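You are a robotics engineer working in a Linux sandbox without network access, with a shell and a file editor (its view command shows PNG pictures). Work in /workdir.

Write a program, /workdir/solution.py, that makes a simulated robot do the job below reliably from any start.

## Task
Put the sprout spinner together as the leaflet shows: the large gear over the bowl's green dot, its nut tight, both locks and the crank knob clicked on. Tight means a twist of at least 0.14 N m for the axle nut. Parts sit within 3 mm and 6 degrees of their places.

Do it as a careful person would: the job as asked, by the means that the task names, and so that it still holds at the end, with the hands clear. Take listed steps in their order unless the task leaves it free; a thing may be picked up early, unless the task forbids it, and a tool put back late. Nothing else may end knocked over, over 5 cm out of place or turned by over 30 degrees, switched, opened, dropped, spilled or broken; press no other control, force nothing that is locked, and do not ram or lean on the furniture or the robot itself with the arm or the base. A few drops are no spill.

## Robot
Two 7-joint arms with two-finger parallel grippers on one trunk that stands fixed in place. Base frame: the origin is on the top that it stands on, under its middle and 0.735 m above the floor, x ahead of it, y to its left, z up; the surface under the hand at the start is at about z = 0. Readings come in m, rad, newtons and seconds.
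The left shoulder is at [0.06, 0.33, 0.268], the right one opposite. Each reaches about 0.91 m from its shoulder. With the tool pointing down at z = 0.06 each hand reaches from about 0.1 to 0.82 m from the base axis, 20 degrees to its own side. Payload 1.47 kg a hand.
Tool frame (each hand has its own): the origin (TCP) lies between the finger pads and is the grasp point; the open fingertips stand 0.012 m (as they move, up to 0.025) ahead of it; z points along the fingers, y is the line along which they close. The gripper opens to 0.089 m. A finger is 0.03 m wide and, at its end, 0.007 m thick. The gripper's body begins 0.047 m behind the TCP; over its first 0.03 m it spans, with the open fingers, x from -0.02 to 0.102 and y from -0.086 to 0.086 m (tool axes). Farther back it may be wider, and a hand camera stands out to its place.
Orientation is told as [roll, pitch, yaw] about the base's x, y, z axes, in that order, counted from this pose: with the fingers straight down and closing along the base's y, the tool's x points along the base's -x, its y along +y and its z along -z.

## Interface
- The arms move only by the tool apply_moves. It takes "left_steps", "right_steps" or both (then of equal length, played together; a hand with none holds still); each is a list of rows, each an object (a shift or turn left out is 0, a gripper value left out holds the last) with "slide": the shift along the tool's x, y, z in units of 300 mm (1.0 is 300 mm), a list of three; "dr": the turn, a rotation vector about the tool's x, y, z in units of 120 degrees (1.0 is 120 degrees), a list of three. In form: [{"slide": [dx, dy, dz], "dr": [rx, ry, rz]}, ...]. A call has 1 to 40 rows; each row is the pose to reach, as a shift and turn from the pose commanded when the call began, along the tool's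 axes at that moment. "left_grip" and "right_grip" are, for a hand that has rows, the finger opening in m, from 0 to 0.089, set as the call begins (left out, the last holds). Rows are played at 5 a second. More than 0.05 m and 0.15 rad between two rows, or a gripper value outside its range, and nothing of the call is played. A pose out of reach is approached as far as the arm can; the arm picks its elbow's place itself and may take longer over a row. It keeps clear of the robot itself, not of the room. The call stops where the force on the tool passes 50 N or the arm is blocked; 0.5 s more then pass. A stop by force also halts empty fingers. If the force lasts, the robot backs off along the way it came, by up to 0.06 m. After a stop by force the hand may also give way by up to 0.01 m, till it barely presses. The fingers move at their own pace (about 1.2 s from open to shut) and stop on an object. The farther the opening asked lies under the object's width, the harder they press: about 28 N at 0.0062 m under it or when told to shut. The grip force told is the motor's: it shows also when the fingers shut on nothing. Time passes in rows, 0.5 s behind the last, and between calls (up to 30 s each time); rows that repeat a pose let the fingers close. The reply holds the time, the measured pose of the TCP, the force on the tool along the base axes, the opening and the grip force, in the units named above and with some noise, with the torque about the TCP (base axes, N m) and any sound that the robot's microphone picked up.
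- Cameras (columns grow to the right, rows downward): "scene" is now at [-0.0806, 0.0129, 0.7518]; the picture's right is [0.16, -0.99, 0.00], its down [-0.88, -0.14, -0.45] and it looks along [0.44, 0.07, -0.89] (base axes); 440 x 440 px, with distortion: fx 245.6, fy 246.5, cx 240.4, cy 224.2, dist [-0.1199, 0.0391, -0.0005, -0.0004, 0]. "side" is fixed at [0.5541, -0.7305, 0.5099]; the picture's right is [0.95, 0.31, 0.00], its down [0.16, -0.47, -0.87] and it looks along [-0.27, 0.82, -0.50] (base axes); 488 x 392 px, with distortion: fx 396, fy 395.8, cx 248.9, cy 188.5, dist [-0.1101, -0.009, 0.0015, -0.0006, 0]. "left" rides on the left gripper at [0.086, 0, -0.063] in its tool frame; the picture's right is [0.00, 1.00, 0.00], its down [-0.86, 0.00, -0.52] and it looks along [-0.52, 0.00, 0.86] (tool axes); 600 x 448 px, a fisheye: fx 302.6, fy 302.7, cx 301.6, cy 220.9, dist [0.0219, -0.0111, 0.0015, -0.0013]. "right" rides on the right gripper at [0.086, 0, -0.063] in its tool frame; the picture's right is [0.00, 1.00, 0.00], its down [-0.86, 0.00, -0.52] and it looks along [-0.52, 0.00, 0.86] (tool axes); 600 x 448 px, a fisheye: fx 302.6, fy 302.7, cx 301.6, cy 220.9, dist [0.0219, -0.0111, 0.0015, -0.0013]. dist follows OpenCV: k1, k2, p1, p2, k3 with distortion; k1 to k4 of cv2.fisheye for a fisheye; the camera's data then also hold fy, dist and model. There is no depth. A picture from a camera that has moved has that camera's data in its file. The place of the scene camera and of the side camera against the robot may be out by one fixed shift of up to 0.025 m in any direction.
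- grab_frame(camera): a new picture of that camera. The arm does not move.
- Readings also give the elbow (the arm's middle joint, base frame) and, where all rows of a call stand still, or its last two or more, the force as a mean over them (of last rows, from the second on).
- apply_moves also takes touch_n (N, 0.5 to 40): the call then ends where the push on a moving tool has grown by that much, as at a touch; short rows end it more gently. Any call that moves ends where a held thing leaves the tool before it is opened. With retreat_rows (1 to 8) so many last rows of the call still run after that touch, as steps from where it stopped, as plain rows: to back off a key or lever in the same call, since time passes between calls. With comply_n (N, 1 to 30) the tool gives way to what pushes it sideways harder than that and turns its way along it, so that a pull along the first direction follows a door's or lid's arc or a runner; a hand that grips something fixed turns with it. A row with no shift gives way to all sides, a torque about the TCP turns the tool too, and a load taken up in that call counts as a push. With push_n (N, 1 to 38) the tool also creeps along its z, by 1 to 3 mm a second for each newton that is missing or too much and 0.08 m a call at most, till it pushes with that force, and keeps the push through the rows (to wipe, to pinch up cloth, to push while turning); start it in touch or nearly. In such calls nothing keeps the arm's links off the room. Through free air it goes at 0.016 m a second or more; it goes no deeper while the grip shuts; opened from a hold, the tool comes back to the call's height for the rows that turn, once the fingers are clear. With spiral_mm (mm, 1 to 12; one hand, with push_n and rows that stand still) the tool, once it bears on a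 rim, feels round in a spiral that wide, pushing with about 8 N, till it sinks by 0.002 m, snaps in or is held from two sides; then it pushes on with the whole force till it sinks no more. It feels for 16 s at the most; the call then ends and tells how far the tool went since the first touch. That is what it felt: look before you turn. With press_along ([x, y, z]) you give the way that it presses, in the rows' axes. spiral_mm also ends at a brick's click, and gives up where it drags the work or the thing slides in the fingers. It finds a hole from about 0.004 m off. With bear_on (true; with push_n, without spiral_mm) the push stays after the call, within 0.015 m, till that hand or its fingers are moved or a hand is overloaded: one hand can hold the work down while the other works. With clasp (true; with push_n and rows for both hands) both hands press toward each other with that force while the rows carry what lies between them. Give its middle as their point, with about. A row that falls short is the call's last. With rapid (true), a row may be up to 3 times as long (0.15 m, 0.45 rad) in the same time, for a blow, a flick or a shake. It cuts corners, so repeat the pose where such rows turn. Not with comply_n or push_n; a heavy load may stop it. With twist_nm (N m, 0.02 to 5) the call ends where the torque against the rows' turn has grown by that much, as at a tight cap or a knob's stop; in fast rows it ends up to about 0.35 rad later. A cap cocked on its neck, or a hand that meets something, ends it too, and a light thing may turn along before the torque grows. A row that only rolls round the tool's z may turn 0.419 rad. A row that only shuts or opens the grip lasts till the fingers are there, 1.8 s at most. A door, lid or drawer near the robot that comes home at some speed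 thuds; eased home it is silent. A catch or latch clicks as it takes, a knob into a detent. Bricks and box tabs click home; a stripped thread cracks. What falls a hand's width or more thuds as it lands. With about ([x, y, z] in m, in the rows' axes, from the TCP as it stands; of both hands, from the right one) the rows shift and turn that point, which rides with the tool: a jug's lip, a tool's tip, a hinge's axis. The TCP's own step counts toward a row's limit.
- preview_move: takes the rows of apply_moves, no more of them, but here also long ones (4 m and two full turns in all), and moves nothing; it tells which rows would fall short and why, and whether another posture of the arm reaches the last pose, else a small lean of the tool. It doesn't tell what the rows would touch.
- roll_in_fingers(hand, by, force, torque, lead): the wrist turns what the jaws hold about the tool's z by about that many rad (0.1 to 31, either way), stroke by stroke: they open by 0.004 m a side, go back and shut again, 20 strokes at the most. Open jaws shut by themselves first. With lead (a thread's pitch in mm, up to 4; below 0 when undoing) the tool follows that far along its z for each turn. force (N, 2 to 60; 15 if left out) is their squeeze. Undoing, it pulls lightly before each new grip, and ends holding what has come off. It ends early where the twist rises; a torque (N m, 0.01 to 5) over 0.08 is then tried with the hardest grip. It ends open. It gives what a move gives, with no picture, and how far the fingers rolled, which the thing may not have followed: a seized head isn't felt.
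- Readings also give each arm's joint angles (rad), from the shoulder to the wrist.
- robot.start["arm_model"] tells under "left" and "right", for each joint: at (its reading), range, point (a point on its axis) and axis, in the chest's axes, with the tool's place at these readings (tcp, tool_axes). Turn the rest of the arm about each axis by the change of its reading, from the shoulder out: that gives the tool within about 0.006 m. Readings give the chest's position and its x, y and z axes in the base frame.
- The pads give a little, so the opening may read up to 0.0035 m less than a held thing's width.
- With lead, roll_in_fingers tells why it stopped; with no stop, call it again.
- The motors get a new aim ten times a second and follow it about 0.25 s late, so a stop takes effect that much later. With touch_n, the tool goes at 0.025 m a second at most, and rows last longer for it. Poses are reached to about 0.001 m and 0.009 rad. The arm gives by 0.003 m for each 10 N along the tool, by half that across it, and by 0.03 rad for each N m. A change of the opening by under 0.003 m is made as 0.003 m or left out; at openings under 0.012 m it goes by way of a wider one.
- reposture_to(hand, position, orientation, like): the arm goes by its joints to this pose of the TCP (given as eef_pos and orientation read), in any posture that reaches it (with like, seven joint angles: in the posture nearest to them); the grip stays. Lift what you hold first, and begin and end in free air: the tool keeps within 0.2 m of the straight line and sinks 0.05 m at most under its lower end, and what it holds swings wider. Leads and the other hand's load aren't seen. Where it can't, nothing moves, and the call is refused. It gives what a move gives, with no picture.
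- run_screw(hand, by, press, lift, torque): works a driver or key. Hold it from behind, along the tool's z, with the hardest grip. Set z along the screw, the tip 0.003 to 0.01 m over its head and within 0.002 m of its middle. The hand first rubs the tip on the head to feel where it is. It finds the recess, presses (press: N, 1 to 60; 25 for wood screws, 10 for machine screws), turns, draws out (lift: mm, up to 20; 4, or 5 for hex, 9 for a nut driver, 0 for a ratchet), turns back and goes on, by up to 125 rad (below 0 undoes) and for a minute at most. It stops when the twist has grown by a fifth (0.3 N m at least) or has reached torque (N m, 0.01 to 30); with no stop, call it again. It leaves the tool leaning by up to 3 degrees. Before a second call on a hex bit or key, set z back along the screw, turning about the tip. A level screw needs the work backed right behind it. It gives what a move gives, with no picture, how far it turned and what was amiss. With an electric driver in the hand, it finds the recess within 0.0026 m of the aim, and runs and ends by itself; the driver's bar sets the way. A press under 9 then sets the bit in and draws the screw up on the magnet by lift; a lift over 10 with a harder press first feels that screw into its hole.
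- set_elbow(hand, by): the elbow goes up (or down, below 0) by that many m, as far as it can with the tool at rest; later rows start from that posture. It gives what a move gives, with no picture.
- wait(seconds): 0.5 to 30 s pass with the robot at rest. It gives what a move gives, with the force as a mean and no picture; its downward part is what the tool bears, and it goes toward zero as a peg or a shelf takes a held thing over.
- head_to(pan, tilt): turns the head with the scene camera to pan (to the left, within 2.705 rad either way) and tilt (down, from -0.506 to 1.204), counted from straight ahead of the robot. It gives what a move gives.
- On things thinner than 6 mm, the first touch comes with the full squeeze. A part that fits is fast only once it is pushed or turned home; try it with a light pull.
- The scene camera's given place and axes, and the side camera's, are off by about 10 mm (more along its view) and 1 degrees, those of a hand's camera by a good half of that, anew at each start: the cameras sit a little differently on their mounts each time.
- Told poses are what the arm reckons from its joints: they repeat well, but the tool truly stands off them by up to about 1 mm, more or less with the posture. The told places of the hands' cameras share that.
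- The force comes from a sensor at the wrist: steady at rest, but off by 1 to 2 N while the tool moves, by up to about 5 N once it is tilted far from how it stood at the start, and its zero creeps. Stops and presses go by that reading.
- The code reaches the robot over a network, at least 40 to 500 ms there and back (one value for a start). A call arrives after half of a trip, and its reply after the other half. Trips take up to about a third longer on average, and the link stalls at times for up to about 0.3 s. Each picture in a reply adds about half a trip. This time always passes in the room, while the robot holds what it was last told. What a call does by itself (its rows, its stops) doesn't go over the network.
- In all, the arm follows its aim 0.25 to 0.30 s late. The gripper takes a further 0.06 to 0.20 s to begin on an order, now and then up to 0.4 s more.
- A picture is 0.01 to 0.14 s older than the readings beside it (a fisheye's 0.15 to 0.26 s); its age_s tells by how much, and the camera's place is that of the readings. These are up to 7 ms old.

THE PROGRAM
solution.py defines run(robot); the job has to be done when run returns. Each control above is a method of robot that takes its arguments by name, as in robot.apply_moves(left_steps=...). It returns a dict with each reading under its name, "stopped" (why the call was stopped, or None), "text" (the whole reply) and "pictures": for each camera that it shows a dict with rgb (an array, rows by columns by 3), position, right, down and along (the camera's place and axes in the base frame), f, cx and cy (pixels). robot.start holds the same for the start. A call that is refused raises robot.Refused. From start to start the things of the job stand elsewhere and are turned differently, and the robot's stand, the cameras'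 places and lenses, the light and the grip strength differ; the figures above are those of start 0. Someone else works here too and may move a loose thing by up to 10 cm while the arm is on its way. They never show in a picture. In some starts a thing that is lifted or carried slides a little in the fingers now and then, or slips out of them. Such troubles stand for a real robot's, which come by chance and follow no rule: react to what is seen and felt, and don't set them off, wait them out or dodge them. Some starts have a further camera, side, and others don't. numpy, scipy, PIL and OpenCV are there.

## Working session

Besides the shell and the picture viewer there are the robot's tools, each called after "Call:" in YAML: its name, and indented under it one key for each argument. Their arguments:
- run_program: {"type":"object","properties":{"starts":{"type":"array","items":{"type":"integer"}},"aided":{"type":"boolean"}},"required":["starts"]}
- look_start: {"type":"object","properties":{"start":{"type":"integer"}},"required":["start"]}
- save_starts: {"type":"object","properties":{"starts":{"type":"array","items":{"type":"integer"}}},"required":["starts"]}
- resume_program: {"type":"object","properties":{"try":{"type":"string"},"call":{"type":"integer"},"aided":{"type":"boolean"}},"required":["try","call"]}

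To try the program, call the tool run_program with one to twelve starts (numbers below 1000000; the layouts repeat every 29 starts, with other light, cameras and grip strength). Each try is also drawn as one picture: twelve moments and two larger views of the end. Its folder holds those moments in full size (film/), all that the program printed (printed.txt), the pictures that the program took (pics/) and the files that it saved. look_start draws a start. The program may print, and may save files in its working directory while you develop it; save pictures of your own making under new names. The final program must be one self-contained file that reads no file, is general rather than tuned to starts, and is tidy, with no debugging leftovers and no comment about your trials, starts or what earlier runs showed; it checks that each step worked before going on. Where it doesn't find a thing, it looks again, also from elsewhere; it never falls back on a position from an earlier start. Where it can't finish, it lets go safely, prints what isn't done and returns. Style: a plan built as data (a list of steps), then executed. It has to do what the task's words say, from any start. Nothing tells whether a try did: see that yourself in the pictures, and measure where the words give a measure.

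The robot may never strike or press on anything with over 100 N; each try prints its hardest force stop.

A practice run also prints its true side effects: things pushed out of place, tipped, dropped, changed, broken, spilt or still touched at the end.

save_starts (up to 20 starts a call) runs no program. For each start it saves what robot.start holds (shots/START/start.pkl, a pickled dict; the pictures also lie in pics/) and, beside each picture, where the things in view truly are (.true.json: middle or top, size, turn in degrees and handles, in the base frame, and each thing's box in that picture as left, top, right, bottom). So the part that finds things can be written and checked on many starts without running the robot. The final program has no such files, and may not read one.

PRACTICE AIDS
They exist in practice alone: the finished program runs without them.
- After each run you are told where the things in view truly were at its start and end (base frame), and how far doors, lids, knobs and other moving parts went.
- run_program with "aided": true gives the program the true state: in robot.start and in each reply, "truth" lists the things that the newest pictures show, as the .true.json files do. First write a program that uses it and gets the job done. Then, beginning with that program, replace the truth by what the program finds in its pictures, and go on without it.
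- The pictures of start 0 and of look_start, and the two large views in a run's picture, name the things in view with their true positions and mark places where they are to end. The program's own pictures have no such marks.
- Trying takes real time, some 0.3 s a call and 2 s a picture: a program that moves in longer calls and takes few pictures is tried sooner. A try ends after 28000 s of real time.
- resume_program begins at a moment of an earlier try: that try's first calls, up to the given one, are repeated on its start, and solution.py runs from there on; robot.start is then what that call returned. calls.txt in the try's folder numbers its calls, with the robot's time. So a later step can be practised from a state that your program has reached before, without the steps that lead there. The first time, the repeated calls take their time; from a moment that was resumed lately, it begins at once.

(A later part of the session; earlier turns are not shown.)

```bash
cd /workdir/dev; ls -la . src; wc -l src/*.py; cat src/00_head.py src/10_geometry.py
```

```text
.:
total 244
drwxr-xr-x 3 agent agent 4096 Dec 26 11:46 .
drwxr-xr-x 8 agent agent 4096 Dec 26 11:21 ..
-rw-r--r-- 1 agent agent 3798 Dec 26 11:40 D.py
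-rw-r--r-- 1 agent agent  289 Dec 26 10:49 S.py
-rw-r--r-- 1 agent agent  328 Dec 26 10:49 build.py
-rw-r--r-- 1 agent agent 3890 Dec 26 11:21 c1.py
-rw-r--r-- 1 agent agent 1211 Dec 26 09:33 cal0.pkl
-rw-r--r-- 1 agent agent  371 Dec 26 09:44 cal0l.pkl
-rw-r--r-- 1 agent agent  200 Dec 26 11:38 calls.py
-rw-r--r-- 1 agent agent  698 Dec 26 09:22 e1.py
-rw-r--r-- 1 agent agent 1234 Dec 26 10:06 e10.py
-rw-r--r-- 1 agent agent  884 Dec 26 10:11 e11.py
-rw-r--r-- 1 agent agent  323 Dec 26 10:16 e12.py
-rw-r--r-- 1 agent agent  414 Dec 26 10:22 e13.py
-rw-r--r-- 1 agent agent 1424 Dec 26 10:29 e14.py
-rw-r--r-- 1 agent agent 1548 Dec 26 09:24 e2.py
-rw-r--r-- 1 agent agent 1709 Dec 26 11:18 e20.py
-rw-r--r-- 1 agent agent  831 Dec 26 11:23 e21.py
-rw-r--r-- 1 agent agent 1687 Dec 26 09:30 e3.py
-rw-r--r-- 1 agent agent 2565 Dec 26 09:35 e4.py
-rw-r--r-- 1 agent agent 1927 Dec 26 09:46 e5.py
-rw-r--r-- 1 agent agent 1021 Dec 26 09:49 e6.py
-rw-r--r-- 1 agent agent 1046 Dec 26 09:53 e7.py
-rw-r--r-- 1 agent agent  822 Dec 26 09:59 e8.py
-rw-r--r-- 1 agent agent 1229 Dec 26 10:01 e9.py
-rw-r--r-- 1 agent agent  998 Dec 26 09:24 geo.py
-rw-r--r-- 1 agent agent 3699 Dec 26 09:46 kin.py
-rw-r--r-- 1 agent agent 1276 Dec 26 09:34 m2.py
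-rw-r--r-- 1 agent agent 1858 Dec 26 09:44 m3.py
-rw-r--r-- 1 agent agent  482 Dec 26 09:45 m4.py
-rw-r--r-- 1 agent agent 3709 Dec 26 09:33 meas.py
-rw-r--r-- 1 agent agent 2076 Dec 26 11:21 mock.py
-rw-r--r-- 1 agent agent  829 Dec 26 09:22 mont.py
-rwxr-xr-x 1 agent agent  319 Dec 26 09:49 pp.sh
-rw-r--r-- 1 agent agent  537 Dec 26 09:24 pv.py
-rw-r--r-- 1 agent agent 2424 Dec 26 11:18 rec.py
drwxr-xr-x 2 agent agent 4096 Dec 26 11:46 src
-rw-r--r-- 1 agent agent  938 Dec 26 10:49 t10.py
-rw-r--r-- 1 agent agent 1064 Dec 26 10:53 t11.py
-rw-r--r-- 1 agent agent  401 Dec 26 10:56 t12.py
-rw-r--r-- 1 agent agent 1843 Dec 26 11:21 t13.py
-rw-r--r-- 1 agent agent  795 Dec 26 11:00 t14.py
-rw-r--r-- 1 agent agent  729 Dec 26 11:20 t15.py
-rw-r--r-- 1 agent agent  947 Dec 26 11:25 t16.py
-rw-r--r-- 1 agent agent  648 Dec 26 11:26 t17.py
-rw-r--r-- 1 agent agent  974 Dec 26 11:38 t18.py
-rw-r--r-- 1 agent agent  418 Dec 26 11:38 t19.py
-rw-r--r-- 1 agent agent  652 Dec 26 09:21 t2.py
-rw-r--r-- 1 agent agent  738 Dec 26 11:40 t20.py
-rw-r--r-- 1 agent agent 1210 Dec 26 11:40 t21.py
-rw-r--r-- 1 agent agent 1932 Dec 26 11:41 t22.py
-rw-r--r-- 1 agent agent 1166 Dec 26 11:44 t23.py
-rw-r--r-- 1 agent agent 1045 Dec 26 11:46 t24.py
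-rw-r--r-- 1 agent agent  933 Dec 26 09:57 t3.py
-rw-r--r-- 1 agent agent  267 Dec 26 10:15 t4.py
-rw-r--r-- 1 agent agent 1718 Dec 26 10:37 t5.py
-rw-r--r-- 1 agent agent 1008 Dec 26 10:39 t6.py
-rw-r--r-- 1 agent agent  790 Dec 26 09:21 truths.py
-rw-r--r-- 1 agent agent 3277 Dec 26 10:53 vz.py
-rw-r--r-- 1 agent agent 3222 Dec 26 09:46 xlib.py
-rw-r--r-- 1 agent agent 2181 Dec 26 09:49 xlib2.py

src:
total 80
drwxr-xr-x 2 agent agent  4096 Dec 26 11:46 .
drwxr-xr-x 3 agent agent  4096 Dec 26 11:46 ..
-rw-r--r-- 1 agent agent   713 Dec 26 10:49 00_head.py
-rw-r--r-- 1 agent agent  4881 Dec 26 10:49 10_geometry.py
-rw-r--r-- 1 agent agent  6583 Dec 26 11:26 20_kinematics.py
-rw-r--r-- 1 agent agent  5099 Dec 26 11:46 30_parts.py
-rw-r--r-- 1 agent agent  6456 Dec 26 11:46 40_views.py
-rw-r--r-- 1 agent agent  8461 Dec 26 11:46 50_fitting.py
-rw-r--r-- 1 agent agent  6708 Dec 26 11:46 55_finding.py
-rw-r--r-- 1 agent agent  2891 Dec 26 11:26 60_room.py
-rw-r--r-- 1 agent agent 12140 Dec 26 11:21 70_motion.py
   23 src/00_head.py
  158 src/10_geometry.py
  115 src/20_kinematics.py
  125 src/30_parts.py
  140 src/40_views.py
  155 src/50_fitting.py
  129 src/55_finding.py
   59 src/60_room.py
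  247 src/70_motion.py
 1151 total
"""Puts the sprout spinner together with two arms.

PLAN, at the end of this file, lists the leaflet's steps. For each step the robot finds the part in its hand
cameras, plans a grip that suits both the part's resting place and its seat (setting it down in between where
none does), fits the part by feel and then checks it. Lengths are in metres unless a table says millimetres.
"""
import functools
import itertools
import math
from dataclasses import dataclass, field

import cv2
import numpy as np
from scipy import ndimage
from scipy.spatial.transform import Rotation

MM = 0.001
DEG = math.pi / 180
X, Y, Z = np.eye(3)


class Trouble(Exception):
    """An action did not have the effect it should have."""
# ---------------------------------------------------------------- geometry

def length(v):
    return np.linalg.norm(v, axis=-1)


def unit(v):
    return np.asarray(v, float) / np.maximum(length(v), 1e-12)[..., None]


def dot(a, b):
    return np.sum(a * b, -1)


def wrap(angle, period=2 * math.pi):
    return (angle + period / 2) % period - period / 2


def ramp(value, zero, one):
    """Goes from 0 to 1 while the value goes from `zero` to `one`."""
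    return np.clip((value - zero) / (one - zero), 0, 1)


def circle(count):
    return np.arange(count) * 2 * math.pi / count


def heading(angle):
    return np.stack([np.cos(angle), np.sin(angle), np.zeros_like(angle)], -1)


def turn(axis, angle):
    """Rotation matrices about one axis, for an angle or an array of them."""
    angle = np.asarray(angle, float)[..., None, None]
    x, y, z = unit(axis)
    k = np.array([[0, -z, y], [z, 0, -x], [-y, x, 0]])
    return np.eye(3) + np.sin(angle) * k + (1 - np.cos(angle)) * (k @ k)


def apply(R, v):
    return (R @ np.asarray(v)[..., None])[..., 0]


def angle_about(axis, a, b):
    """The turn about the axis that takes a toward b."""
    return np.arctan2(dot(axis, np.cross(a, b)), dot(a, b) - dot(a, axis) * dot(b, axis))


def angle_between(a, b):
    return math.acos(np.clip(unit(a) @ unit(b), -1, 1))


def pose(R=np.eye(3), p=np.zeros(3)):
    """Homogeneous matrices from rotations and positions."""
    T = np.zeros(np.broadcast_shapes(np.shape(R)[:-2], np.shape(p)[:-1]) + (4, 4))
    T[..., :3, :3], T[..., :3, 3], T[..., 3, 3] = R, p, 1
    return T


def shift(v):
    return pose(p=v)


def spin(axis, angle):
    return pose(turn(axis, angle))


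def twist(v):
    """The pose made of a shift v[:3] and a rotation vector v[3:]."""
    return pose(Rotation.from_rotvec(v[3:]).as_matrix(), v[:3])


def untwist(T):
    return np.r_[T[:3, 3], Rotation.from_matrix(T[:3, :3]).as_rotvec()]


def inverse(T):
    return np.linalg.inv(T)


def carry(T, points):
    """Points given in the frames T, in the frame that T is given in."""
    points = np.asarray(points, float)
    if points.ndim == 1:
        return apply(T[..., :3, :3], points) + T[..., :3, 3]
    return points @ T[..., :3, :3].swapaxes(-1, -2) + T[..., None, :3, 3]


def place_of(T):
    return T[..., :3, 3]


def axis_of(T):
    return T[..., :3, 2]


def yaw_of(T):
    return math.atan2(T[1, 0] - T[0, 1], T[0, 0] + T[1, 1])


def tilt_of(T):
    return angle_between(axis_of(T), Z)


def levelled(T):
    return pose(turn(Z, yaw_of(T)), place_of(T))


def about(point, T):
    """The motion T, made about a point instead of the origin."""
    return shift(point) @ T @ shift(-np.asarray(point))


def line(start, end, step, swing):
    """Poses from just after `start` to `end`, at most `step` and `swing` apart."""
    way = untwist(inverse(start) @ end)
    count = max(1, math.ceil(length(way[:3]) / step), math.ceil(length(way[3:]) / swing))
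    return [start @ twist(way * (i + 1) / count) for i in range(count)]


@dataclass(frozen=True)
class Solid:
    """An upright frustum, in millimetres, drawn out to a rounded box by `core` and hollow if it has a `wall`."""
    z: tuple
    r: tuple
    at: tuple = (0, 0)
    core: tuple = (0, 0)
    wall: float = 0

    def distance(self, points):
        p = points / MM
        (z0, z1), (r0, r1) = self.z, self.r
        dx, dy = abs(p[..., 0] - self.at[0]) - self.core[0], abs(p[..., 1] - self.at[1]) - self.core[1]
        side = np.hypot(np.maximum(dx, 0), np.maximum(dy, 0)) + np.minimum(np.maximum(dx, dy), 0)
        side = side - r0 - (r1 - r0) * ramp(p[..., 2], z0, z1)
        if self.wall:
            side = np.maximum(side, -self.wall - side)
        end = np.maximum(z0 - p[..., 2], p[..., 2] - z1)
        return (np.hypot(np.maximum(side, 0), np.maximum(end, 0)) + np.minimum(np.maximum(side, end), 0)) * MM

    def rims(self):
        """Points round the lower and the upper edge, and the outward direction at each."""
        (a, b), radius = self.core, max(self.r)
        steps = math.ceil(2 + 1.5 * math.sqrt(radius))
        cores, outs = [], []
        for quarter, (start, end) in enumerate(zip([(a, -b), (a, b), (-a, b), (-a, -b)],
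                                                   [(a, b), (-a, b), (-a, -b), (a, -b)])):
            straight = np.linspace(start, end, math.ceil(math.dist(start, end) / 4), endpoint=False)
            cores += [*straight, *[end] * steps]
            outs += [quarter] * len(straight) + [quarter + i / steps for i in range(steps)]
        outs = heading(np.array(outs) * math.pi / 2)
        cores = np.c_[np.add(cores, self.at), np.zeros(len(outs))]
        return np.stack([(cores + r * outs + z * Z) * MM for z, r in zip(self.z, self.r)]), outs


def rod(z0, z1, r0, r1=None, **more):
    return Solid((z0, z1), (r0, r1 or r0), **more)
```

```bash
cd /workdir/dev; cat src/20_kinematics.py src/30_parts.py
```

```text
# ---------------------------------------------------------------- the robot's shape and kinematics

FINGERS_DOWN = np.diag([-1.0, 1.0, -1.0])
WIDEST = 0.0888
PAD_HALF_WIDTH = 15 * MM

# Balls that fill a finger: x, outward from the pad, back from the tip, radius (mm).
FINGER = [(x, 3.5, back + (1.5 if abs(x) > 10 else 0), 3.5) for back in (3.5, 8, 12.5) for x in (-11.5, -6, 0, 6, 11.5)]
FINGER += [(x, 6, back, 6) for back in (21, 29, 37) for x in (-9, 0, 9)]
FINGER += [(x, out, back, r) for out, back, r in ((7, 47, 8), (16, 56, 10), (26, 65, 11), (30, 75, 12)) for x in (-8, 8)]
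# Balls that fill the gripper's body, its plug and its camera: x, y, z in the tool frame, radius (mm).
BODY = [(0, y, -76, 26) for y in (-30, 0, 30)] + [(0, y, z, 38) for y in (-22, 22) for z in (-110, -140)]
BODY += [(0, 0, -175, 46), (0, 0, -215, 48), (0, 0, -255, 50), (50, 0, -100, 18)]
BODY += [(-47, y, z, 15) for y in (-8, 8) for z in (-89, -108)]
BODY += [(x, y, z, 14) for x in (78, 94) for y in (-10, 10) for z in (-66, -88)]
HAND_BULK = np.array([(0, 0, -20, 65), (30, 0, -85, 90), (0, 0, -170, 60), (0, 0, -240, 60)]) * MM


def fingertip(gap):
    """How far the tips stand ahead of the TCP: the fingers swing on links as they open."""
    return math.sqrt(0.055 ** 2 - (gap / 2 - 0.009) ** 2) - 0.0297


def finger_balls(gap):
    x, out, back, radius = np.array(FINGER).T * MM
    return np.concatenate([np.c_[x, side * (gap / 2 + out), fingertip(gap) - back, radius] for side in (-1, 1)])


def hand_balls(*gaps):
    return np.concatenate([np.array(BODY) * MM] + [finger_balls(gap) for gap in gaps])


def moved_balls(T, balls):
    centres = carry(T, balls[:, :3])
    return np.concatenate([centres, np.broadcast_to(balls[:, 3:], centres.shape[:-1] + (1,))], -1)


class Chain:
    """Kinematics of one arm. The inverse keeps the elbow upright over the line from shoulder to wrist."""

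    def __init__(self, model, chest, axes):
        axes = np.array(axes)
        self.low, self.high = np.array(model['range']).T
        self.point = np.array(chest) + np.array(model['point']) @ axes
        self.axis = unit(np.array(model['axis']) @ axes)
        self.tool = pose(Rotation.from_matrix((np.array(model['tool_axes']) @ axes).T).as_matrix(),
                         np.array(chest) + np.array(model['tcp']) @ axes)
        to_zero = np.array(self.links(-np.array(model['at'])))
        self.point = apply(to_zero[:, :3, :3], self.point) + place_of(to_zero)
        self.axis, self.tool = apply(to_zero[:, :3, :3], self.axis), to_zero[6] @ self.tool
        self.shoulder, _, upper, elbow, wrist, _, _ = self.point
        fore = wrist + dot(elbow - wrist, self.axis[4]) * self.axis[4]
        self.column = np.array([[*self.shoulder[:2], z, 0.058] for z in np.linspace(0.03, self.shoulder[2], 7)])
        out = self.axis[1] * np.sign(self.axis[1] @ self.shoulder)
        self.inner = [(1, self.shoulder + t * (upper - self.shoulder) - aside * out, 0.06)
                      for t, aside in ((0, 0), (0, 0.07), (0.3, 0.06), (0.45, 0), (0.7, 0))]
        self.outer = [(2, elbow + aside * out, 0.05) for aside in (-0.052, 0, 0.052)]
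        self.outer += [(2, self.shoulder + 0.85 * (upper - self.shoulder) - 0.02 * out, 0.055)]
        self.outer += [(3, (elbow + fore) / 2 + 0.15 * (wrist - fore) + 0.065 * out, 0.04)]
        self.outer += [(3, fore + t * (wrist - fore) + aside * out, 0.055)
                       for t, aside in ((0.3, 0.035), (0.35, 0), (0.6, 0), (0.8, 0))]
        self.outer += [(4, wrist + aside * out, 0.05) for aside in (-0.02, 0.04)]

    def links(self, q):
        """For postures q, each link's motion away from the zero posture."""
        motions = [about(self.point[j], spin(self.axis[j], q[..., j])) for j in range(7)]
        return list(itertools.accumulate(motions, np.matmul))

    def forward(self, q):
        return self.links(q)[6] @ self.tool

    def balls(self, q):
        """Balls that fill the upper arm, and balls that fill the arm from the elbow to the wrist."""
        links = self.links(q)
        return [np.concatenate([moved_balls(links[j], np.r_[p, r][None]) for j, p, r in group], -2)
                for group in (self.inner, self.outer)]

    def solve(self, tools, q7):
        """The postures that bring the wrist to its place for given last joints, and by how much each is askew."""
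        a, (S, _, _, E, W, _, G) = self.axis, self.point
        hand = tools @ inverse(self.tool) @ about(G, spin(a[6], -q7))
        reach, pitch_axis, roll_axis = carry(hand, W) - S, hand[..., :3, :3] @ a[5], hand[..., :3, :3] @ a[6]
        with np.errstate(invalid='ignore'):
            bend = np.arccos((dot(reach, reach) - dot(W - E, W - E) - dot(E - S, E - S)) / (2 * length(W - E) * length(E - S)))
        q4 = angle_about(a[3], W - E, E - S) % (2 * math.pi) + bend
        q1 = angle_about(a[0], E - S, reach)
        q2 = angle_about(a[1], turn(a[3], q4) @ (W - E) + E - S, apply(turn(a[0], -q1), reach))
        to_forearm = turn(a[3], -q4) @ turn(a[1], -q2) @ turn(a[0], -q1)
        pitch_axis, roll_axis = apply(to_forearm, pitch_axis), apply(to_forearm, roll_axis)
        q5 = angle_about(a[4], a[5], pitch_axis)
        q6 = angle_about(a[5], a[6], apply(turn(a[4], -q5), roll_axis))
        return np.stack(np.broadcast_arrays(q1, q2, 0, q4, q5, q6, q7), -1), pitch_axis @ a[4]

    def strain(self, q):
        """How awkward postures are: wrist twisted, arm stretched, joints near their ends. Infinite if out of range."""
        room = np.minimum(q - self.low, self.high - q)
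        strain = 0.3 * q[..., 4] ** 2 + 2 * (ramp(room, 0.35, 0) ** 2).sum(-1) + 3 * ramp(q[..., 3], 1.0, 0.4) ** 2
        return np.where((room > 0.08).all(-1) & (abs(q[..., 4]) < 2), strain, np.inf)

    def postures(self, tools):
        """The easiest posture for each tool pose; NaN where there is none."""
        q7 = np.linspace(self.low[6], self.high[6], 33)
        askew = self.solve(tools[:, None], q7)[1]
        which, at = np.nonzero(askew[:, :-1] * askew[:, 1:] < 0)
        before, after = askew[which, at], askew[which, at + 1]
        found, askew = self.solve(tools[which], q7[at] + (q7[1] - q7[0]) * before / (before - after))
        strain, best = np.where(abs(askew) < 0.01, self.strain(found), np.inf), np.full((len(tools), 7), np.nan)
        for i in np.argsort(-strain):
            if np.isfinite(strain[i]):
                best[which[i]] = found[i]
        return best

    def posture(self, tool):
        q = self.postures(tool[None])[0]
        return q if np.isfinite(q).all() else None
# ---------------------------------------------------------------- the parts

@dataclass(frozen=True)
class Ring:
    """A level circular edge, in millimetres, notched to some `depth` if it has `teeth`."""
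    z: float
    r: float
    at: tuple = (0, 0)
    teeth: int = 0
    depth: float = 0

    @property
    def centre(self):
        return np.array([*self.at, self.z]) * MM

    def outline(self):
        """Points on the edge, and the stretch of edge that each stands for."""
        if self.teeth:
            angles = (np.arange(self.teeth)[:, None] + [-0.35, -0.25, -0.1, 0.1, 0.25, 0.35]).ravel() / self.teeth
            radii = self.r - self.depth * np.tile([1, 0.55, 0, 0, 0.55, 1], self.teeth)
        else:
            angles = np.linspace(0, 1, 4 * math.ceil(2 + 1.5 * math.sqrt(self.r)), endpoint=False)
            radii = np.full(len(angles), self.r)
        corners = self.centre + radii[:, None] * heading(2 * math.pi * angles) * MM
        stretches = np.roll(corners, -1, 0) - corners
        return corners + stretches / 2 * bool(self.teeth), stretches


@dataclass(frozen=True, eq=False)
class Kind:
    """The shape of a part, upright as in the finished spinner, with the origin in the middle of its foot.

    `mark` is a spot of another colour (x, y, z, radius) that tells which way the part is turned.
    """
    name: str
    colour: str
    solids: tuple
    rings: tuple = ()
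    metal: tuple = ()
    mark: tuple = None
    eared: bool = False

    def skin(self):
        """Points on the part's edges, as balls without a size."""
        points = np.concatenate([s.rims[0].reshape(-1, 3) for s in self.solids + self.metal])
        return np.c_[points, np.zeros(len(points))]

    def height(self):
        return max(s.z[1] for s in self.solids) * MM

    def middle(self):
        return Z * self.height / 2

    def radius(self):
        return max(max(s.r) for s in self.solids) * MM

    def extent(self):
        return length(self.skin[:, :3] - self.middle).max()

    @property
    def small(self):
        return self.radius < 0.02

    @property
    def teeth(self):
        return max([ring.teeth for ring in self.rings], default=0)

    def distance(self, points):
        return np.min([s.distance(points) for s in self.solids + self.metal], 0)

    def shows(self, points, eye):
        """Which points on the part the part itself does not hide from the eye."""
        steps = np.array([2.5, 5, 9, 14, 22])[:, None, None] * MM
        return (self.distance(points + steps * unit(eye - points)) > -0.4 * MM).all(0)


EARS = ((92, 0), (-92, 0))
AXLE = (0, -48)
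CRANK = (25, 0)

BOWL = Kind('bowl', 'white',
            (rod(0, 85.5, 64, 79, wall=5.3), *[rod(79.5, 85.5, 0.5, at=(x, 0), core=(12, 11)) for x in (-90, 90)]),
            rings=(Ring(85.5, 79), Ring(85.5, 73.7)),
            metal=tuple(rod(85.5, 103, 3.75, at=ear) for ear in EARS), mark=(0, -72, 44, 8), eared=True)
BASKET = Kind('basket', 'green', (rod(0, 60, 56, 67, wall=4), rod(0, 4, 56), rod(0, 20, 8.8), rod(20, 26, 4.3)),
              rings=(Ring(60, 67), Ring(60, 63.3), Ring(20, 9)))
DISC = Kind('drive disc', 'white', (rod(6, 10, 67), rod(0, 6, 60), rod(10, 20, 7.5)),
            rings=(Ring(9.8, 67), Ring(45.8, 4.7)), metal=(rod(20, 46, 4.6),))
LID = Kind('lid', 'blue',
           (rod(0, 2.4, 79), rod(2.4, 4, 79, 77.6), rod(4, 29, 1, at=(0, 33), core=(24, 5)),
            *[rod(0, 4, 11, at=ear) for ear in EARS], rod(0, 4, 0.5, core=(88, 8.5))),
           rings=(Ring(4, 5.5), *[Ring(4, 4.7, ear) for ear in EARS]),
           metal=(rod(4, 17.5, 5, at=AXLE), rod(17.5, 29, 3.4, at=AXLE)), mark=(*AXLE, 25, 3.6), eared=True)
LOCK = Kind('lock', 'red', (rod(0, 18, 9), rod(18, 20, 9, 7.3)),
            rings=(Ring(18, 9), Ring(20, 7.3), Ring(0, 9), Ring(0, 4.5)))
SMALL_GEAR = Kind('small gear', 'yellow', (rod(0, 8, 14.5), rod(8, 19, 9.4)),
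                  rings=(Ring(19, 9.4), Ring(19, 4.5), Ring(0, 5), Ring(8, 15, teeth=10, depth=5.4),
                         Ring(0, 15, teeth=10, depth=5.4)))
LARGE_GEAR = Kind('large gear', 'orange', (rod(0, 8, 37), rod(8, 14, 11)),
                  rings=(Ring(14, 11), Ring(14, 5), Ring(0, 5.5), Ring(8, 37.3, teeth=28, depth=5.2),
                         Ring(0, 37.3, teeth=28, depth=5.2)),
                  metal=(rod(8, 21, 3, at=CRANK),), mark=(*CRANK, 20.5, 3))
NUT = Kind('nut', 'white', (rod(12, 24.3, 12.3), rod(24.3, 26, 12.3, 11), rod(0, 12, 6.75)),
           rings=(Ring(24.3, 12.3), Ring(12, 12.3), Ring(0, 6.75), Ring(0, 3.6)))
KNOB = Kind('knob', 'black', (rod(0, 10, 6.75), rod(10, 28, 6.75, 9.3), rod(28, 39, 9.3, 9.5), rod(39, 44, 9.5, 6.5)))


@dataclass(eq=False)
class Thing:
    kind: Kind
    pose: np.ndarray

    @property
    def middle(self):
        return carry(self.pose, self.kind.middle)

    @property
    def bottom(self):
        return carry(self.pose, self.kind.skin[:, :3])[:, 2].min()
```

```bash
cd /workdir/dev; cat src/40_views.py src/50_fitting.py
```

```text
# ---------------------------------------------------------------- pictures

WOOD = np.array([0.21, -0.27])
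CHROMA_BINS = np.arange(-1, 1.01, 0.02)

# How much a pixel has each colour, from its log red/green (a) and log blue/green (b) against a grey thing.
COLOURS = {
    'wood': lambda a, b: ramp(a, 0.07, 0.12) * ramp(a, 0.55, 0.42) * ramp(b, -0.08, -0.14) * ramp(b, -0.72, -0.6),
    'board': lambda a, b: ramp(b - a, 0.14, 0.22) * ramp(b - a, 0.85, 0.65) * ramp(b, -0.02, 0.04),
    'blue': lambda a, b: ramp(b - a, 0.55, 0.95) * ramp(b, 0.15, 0.3),
    'green': lambda a, b: ramp(np.maximum(a, b), -0.1, -0.3),
    'yellow': lambda a, b: ramp(b + 0.6 * a, -0.35, -0.6) * ramp(a, -0.1, 0.05),
    'orange': lambda a, b: ramp(a, 0.38, 0.6) * ramp(b, -0.25, -0.45) * ramp(a + 0.4 * b, 0, 0.15),
    'red': lambda a, b: ramp(a, 0.35, 0.7) * ramp(b + 0.25 * a, -0.2, 0.05),
    'white': lambda a, b: ramp(a, 0.16, 0.07) * ramp(b - a, 0.24, 0.1) * ramp(a, -0.18, -0.1),
}


@dataclass(eq=False)
class Camera:
    """What has been learnt about a camera: how it sits off its told place, and its colour cast."""
    mount: np.ndarray = field(default_factory=pose)
    table_colours: np.ndarray = field(default_factory=lambda: np.zeros((len(CHROMA_BINS) - 1,) * 2))

    @property
    def cast(self):
        peak = np.unravel_index(ndimage.gaussian_filter(self.table_colours, 2).argmax(), self.table_colours.shape)
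        return CHROMA_BINS[list(peak)] + 0.01 - WOOD


def sample(image, uv):
    uv = np.asarray(uv, np.float32)
    flat = uv.reshape(-1, uv.shape[-2], 2)
    values = cv2.remap(image, flat[..., 0], flat[..., 1], cv2.INTER_LINEAR)
    return values.reshape(uv.shape[:-1] + image.shape[2:])


def disk(radius):
    return cv2.getStructuringElement(cv2.MORPH_ELLIPSE, (2 * round(radius) + 1,) * 2)


def told_frame(picture):
    axes = Rotation.from_matrix(np.array([picture[k] for k in ('right', 'down', 'along')]).T)
    return pose(axes.as_matrix(), picture['position'])


class View:
    """One picture, with the robot's own limbs masked out."""

    def __init__(self, picture, camera, robot_balls):
        self.camera, self.lens = camera, {k: v for k, v in picture.items() if k != 'rgb'}
        self.told = told_frame(picture)
        self.fisheye = picture.get('model') == 'fisheye'
        self.rgb = picture['rgb']
        self.seen = np.ones(self.rgb.shape[:2], np.float32)
        self.maps = {}
        self.mask(robot_balls)

    def mask(self, balls):
        rows, columns = np.indices(self.seen.shape)
        off_centre = np.hypot(columns - self.lens['cx'], rows - self.lens['cy']) / self.lens['f']
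        if self.fisheye:
            self.seen[(off_centre > 1.07) | (rows > 0.86 * len(rows))] = 0
        local = carry(inverse(self.frame), balls[:, :3])
        ahead = local[:, 2] > np.maximum(1.5 * balls[:, 3], 0.4 * length(local))
        sizes = 1.2 * self.lens['f'] * balls[:, 3] / (length(local) if self.fisheye else local[:, 2]) + 2
        for (u, v), size in zip(self.project(balls[ahead, :3]), sizes[ahead]):
            cv2.circle(self.seen, (round(u), round(v)), round(size), 0, -1)
        self.seen = cv2.erode(self.seen, disk(2), borderValue=0)

    @property
    def frame(self):
        return self.told @ self.camera.mount

    @property
    def eye(self):
        return place_of(self.frame)

    def project(self, points):
        local = (points - self.eye) @ self.frame[:3, :3]
        aside = np.maximum(length(local[..., :2]), 1e-9)
        angle, k = np.arctan2(aside, local[..., 2]), self.lens['dist']
        if self.fisheye:
            radius = angle * np.polyval([k[3], k[2], k[1], k[0], 1], np.minimum(angle, 1.3) ** 2)
        else:
            slope = np.tan(np.minimum(angle, 1.5))
            radius = slope * np.polyval([k[4], k[1], k[0], 1], np.minimum(slope, 1.3) ** 2)
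        focal, centre = [self.lens['f'], self.lens['fy']], [self.lens['cx'], self.lens['cy']]
        return local[..., :2] * (radius / aside)[..., None] * focal + centre

    def scale(self, point):
        """Pixels per metre at a point."""
        return self.lens['f'] / length(point - self.eye)

    def sees(self, points):
        return sample(self.seen, self.project(np.atleast_2d(points))) > 0.99

    def smooth(self):
        return cv2.GaussianBlur(self.rgb.astype(np.float32), (0, 0), 0.75)

    def chroma(self):
        return np.log((self.smooth[..., ::2] + 4) / (self.smooth[..., 1:2] + 4))

    def learn_cast(self, table_points):
        """Counts the warm colours on the table top; the commonest is the wood's."""
        chroma = sample(self.chroma, self.project(table_points))[self.sees(table_points)]
        warm = chroma[chroma[:, 0] - chroma[:, 1] > 0.3]
        self.camera.table_colours += np.histogram2d(*warm.T, [CHROMA_BINS] * 2)[0]

    def colour(self, name, closing=0):
        """A map from 0 to 1 of a colour, with notches up to `closing` pixels in radius filled."""
        if (name, closing) not in self.maps:
            if closing:
                share = cv2.morphologyEx(self.colour(name), cv2.MORPH_CLOSE, disk(closing))
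            elif name == 'black':
                light = np.log(self.smooth.max(-1) + 4)
                share = ramp(cv2.morphologyEx(light, cv2.MORPH_BLACKHAT, np.ones((71, 71))), 0.5, 1.1) * ramp(light, 4.3, 3.8)
            elif name == 'bare':
                share = np.maximum(self.colour('wood'), self.colour('board'))
            else:
                share = COLOURS[name](*np.moveaxis(self.chroma - self.camera.cast, -1, 0))
                share *= 1 - self.colour('black') * (name == 'white')
            self.maps[name, closing] = share.astype(np.float32)
        return self.maps[name, closing]

    def silhouette(self, solids, T, grow=0):
        mask = np.zeros(self.seen.shape, np.uint8)
        for solid in solids:
            uv = np.clip(self.project(carry(T, solid.rims[0].reshape(-1, 3))), -2000, 2000)
            cv2.fillConvexPoly(mask, cv2.convexHull((uv * 16).astype(np.int32)), 1, shift=4)
        return cv2.dilate(mask, disk(grow)) if grow else mask

    def visible(self, hiders):
        """A map of the pixels that show neither the robot nor any of these things."""
        visible = self.seen.copy()
        for thing in hiders:
            visible[self.silhouette(thing.kind.solids + thing.kind.metal, thing.pose, 2) > 0] = 0
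        return visible
# ---------------------------------------------------------------- fitting shapes to pictures

PROFILE_STEP = 0.5
NO_EDGE = 0.3
COARSE, FINE = (10, 7, 5), (3, 2, 2, 1.5)


def solid_outline(solid, eye):
    """Points on a solid's outline as seen from the eye, and the stretch of outline that each stands for."""
    rims, outs = solid.rims
    facing = dot(outs + Z * (solid.r[0] - solid.r[1]) / (solid.z[1] - solid.z[0]), eye - rims[0])
    points, stretches = [], []
    for rim, end_shows in zip(rims, (eye[2] < rims[0, 0, 2], eye[2] > rims[1, 0, 2])):
        on_outline = (facing > 0) != end_shows
        points.append(rim[on_outline])
        stretches.append((np.roll(rim, -1, 0) - np.roll(rim, 1, 0))[on_outline] / 2)
    count = math.ceil(math.sqrt(solid.z[1] - solid.z[0]))
    for i in np.flatnonzero((facing > 0) != np.roll(facing > 0, 1)):
        low, high = rims[:, i] + (rims[:, i - 1] - rims[:, i]) * facing[i] / (facing[i] - facing[i - 1])
        points.append(low + (high - low) * (np.arange(count)[:, None] + 0.5) / count)
        stretches.append(np.tile((high - low) / count, (count, 1)))
    return np.concatenate(points), np.concatenate(stretches)


class Edges:
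    """Where a part at a given pose should show edges in a view, and where the picture has them.

    A wide search takes only the outline. A narrow one adds the rings, with real teeth in place of a gear's outline.
    """

    def __init__(self, kind, T, view, visible, reach):
        eye = carry(inverse(T), view.eye)
        rings = [ring for ring in kind.rings if reach <= 4 and (
            not ring.teeth or reach <= 3 and unit(eye - ring.centre)[2] * (1 if ring.z else -1) > 0.45)]
        solids = kind.solids[any(ring.teeth for ring in rings):]
        pieces = [(*solid_outline(s, eye), s.rims[0].mean((0, 1)), True) for s in solids]
        pieces += [(*ring.outline, ring.centre, False) for ring in rings]
        points, stretches = (np.concatenate([piece[i] for piece in pieces]) for i in (0, 1))
        centres, outer = (np.repeat([piece[i] for piece in pieces], [len(piece[0]) for piece in pieces], 0) for i in (2, 3))
        uv, ahead, inside = view.project(carry(T, np.stack([points, points + 0.01 * stretches, centres])))
        normal = unit((ahead - uv)[:, ::-1] * [1, -1])
        normal *= np.where(dot(normal, uv - inside) < 0, -1, 1)[:, None]
        shows = sample(view.silhouette(kind.solids, T), uv + 2 * normal) == 0
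        shows[~outer] = kind.shows(points[~outer], eye)
        keep = shows & (sample(visible, uv) > 0.99)
        self.view, self.points = view, carry(T, points[keep])
        self.uv, self.normal, self.outer = uv[keep], normal[keep], outer[keep]
        self.pixels, self.expected = 100 * length(ahead - uv)[keep], 100 * length(ahead - uv)[shows].sum()
        if keep.any():
            self.search(kind, T, reach)

    def search(self, kind, T, reach):
        along = np.arange(-reach - 3, reach + 3.01, PROFILE_STEP)
        uv = self.uv[:, None] + along[:, None] * self.normal[:, None]
        aside = self.normal[:, None, ::-1] * [1, -1]
        rgb = sum(sample(self.view.smooth, uv + k * aside) for k in (-1.2, 0, 1.2)) / 3
        slope = length(rgb[:, 7:-5] - rgb[:, 5:-7]) / (rgb.mean((1, 2))[:, None] + 30)
        closing = round(4 * MM * self.view.scale(place_of(T))) if kind.teeth else 0
        colour = sample(self.view.colour(kind.colour, closing), uv)
        step = -ndimage.gaussian_filter1d(colour, 3, axis=1, order=1)[:, 6:-6] * 8
        sharp = slope / (slope + 0.12)
        outline = 0.8 * step if kind.teeth else sharp * (0.35 + 0.9 * np.maximum(step, -0.3))
        signal = np.where(self.outer[:, None] & bool(kind.teeth), step, slope)
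        evidence = np.where(self.outer[:, None], outline, sharp) * (signal >= ndimage.maximum_filter1d(signal, 3, axis=1))
        along, rows = along[6:-6], np.arange(len(uv))
        best = np.clip(np.argmax(evidence * np.exp(-0.5 * (along / reach) ** 2), 1), 1, len(along) - 2)
        before, peak, after = (signal[rows, best + k] for k in (-1, 0, 1))
        between = np.clip(0.5 * (after - before) / np.maximum(2 * peak - before - after, 1e-6), -1, 1)
        self.offset = along[best] + PROFILE_STEP * between
        self.strength = np.maximum(evidence[rows, best], 0)
        self.match = self.strength * np.exp(-0.5 * (self.offset / 1.2) ** 2)

    def gradient(self):
        """Pixels that each edge point moves outward for each metre that it moves along the base axes."""
        moved = self.view.project(self.points + 1e-5 * np.eye(3)[:, None])
        return dot(moved - self.uv, self.normal).T / 1e-5


@dataclass
class Fit:
    pose: np.ndarray
    quality: float = 0.0
    score: float = -math.inf
    share_seen: float = 0.0


def slack(across, up=0.0, tilt=0.0, yaw=0.0):
    """How far a guess may be off, in millimetres and degrees."""
    return np.array([across * MM, across * MM, up * MM, tilt * DEG, tilt * DEG, yaw * DEG]) + 1e-6


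def fit(kind, guess, views, leeway, reaches=COARSE + FINE, hiders=(), camera=None):
    """Moves a part from the guess till its edges lie on those in the views.

    `reaches` are the pixels searched in each round. A `camera`, if given, has its mount fitted too.
    """
    pivot = carry(guess, kind.middle)
    prior = np.r_[leeway, [4 * MM] * 3, [0.01] * 3] ** -2.0
    state, result = np.r_[np.zeros(6), untwist(camera.mount) if camera else np.zeros(6)], Fit(guess)
    visible = [view.visible(hiders) for view in views]
    for reach in reaches:
        edges = [Edges(kind, result.pose, view, mask, reach) for view, mask in zip(views, visible)]
        found = [e for e in edges if len(e.points)]
        if not found:
            return Fit(guess)
        jacobian = []
        for e in found:
            g, axes = e.gradient(), e.view.frame[:3, :3]
            own = np.c_[g, np.cross(e.points - carry(result.pose, kind.middle), g)]
            mount = -np.c_[g @ axes, np.cross(e.points - e.view.eye, g) @ axes]
            jacobian.append(np.c_[own, mount * (e.view.camera is camera)])
        jacobian = np.concatenate(jacobian)
        offset, strength, pixels, match = (np.concatenate([getattr(e, name) for e in found])
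                                           for name in ('offset', 'strength', 'pixels', 'match'))
        change = np.zeros(12)
        for spread in (reach, reach / 2.5, reach / 5):
            weight = strength ** 2 * pixels / 3 / (1 + ((offset - jacobian @ change) / spread) ** 2)
            change = np.linalg.solve(jacobian.T * weight @ jacobian + np.diag(prior),
                                     jacobian.T * weight @ offset - prior * state)
        state += change
        if camera:
            camera.mount = twist(state[6:])
        result = Fit(about(pivot, twist(state[:6])) @ guess, match @ pixels / pixels.sum(),
                     (match - NO_EDGE) @ pixels, pixels.sum() / sum(e.expected for e in edges))
    return result


def mark_contrast(kind, T, view):
    """How much the colour where the part's mark should be differs from that round it."""
    centre, radius = np.array(kind.mark[:3]) * MM, kind.mark[3] * MM
    if not (view.sees(carry(T, centre))[0] and kind.shows(centre[None], carry(inverse(T), view.eye))[0]):
        return 0.0
    around = heading(circle(12))[:, :2] * radius * view.scale(carry(T, centre))
    inner, outer = (np.median(sample(view.chroma, view.project(carry(T, centre)) + k * around), 0) for k in (0.4, 2))
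    return length(inner - outer)


def turned_to_mark(kind, T, views):
    """Of the turns of a part that look alike but for its mark, the one that shows the mark, and how plainly."""
    turns = T @ spin(Z, circle(kind.teeth or 2))
    contrast = [sum(mark_contrast(kind, option, view) for view in views) for option in turns]
    return turns[np.argmax(contrast)], np.diff(np.sort(contrast))[-1]


def turned_to_ears(kind, T, views):
    angles = circle(180)
    points = carry(T, 0.093 * heading(angles) + Z * kind.rings[0].z * MM)
    colour = sum(sample(view.colour(kind.colour) * view.seen, view.project(points)) for view in views)
    colour = ndimage.gaussian_filter1d(colour, 2, mode='wrap')
    return T @ spin(Z, angles[np.argmax(colour * np.roll(colour, 90))])


def turned_to_teeth(kind, T, views, hiders):
    turns = T @ spin(Z, circle(5) / kind.teeth)
    return max((fit(kind, option, views, slack(1, 1, 2, 2), (3, 2), hiders) for option in turns), key=lambda f: f.score).pose
```

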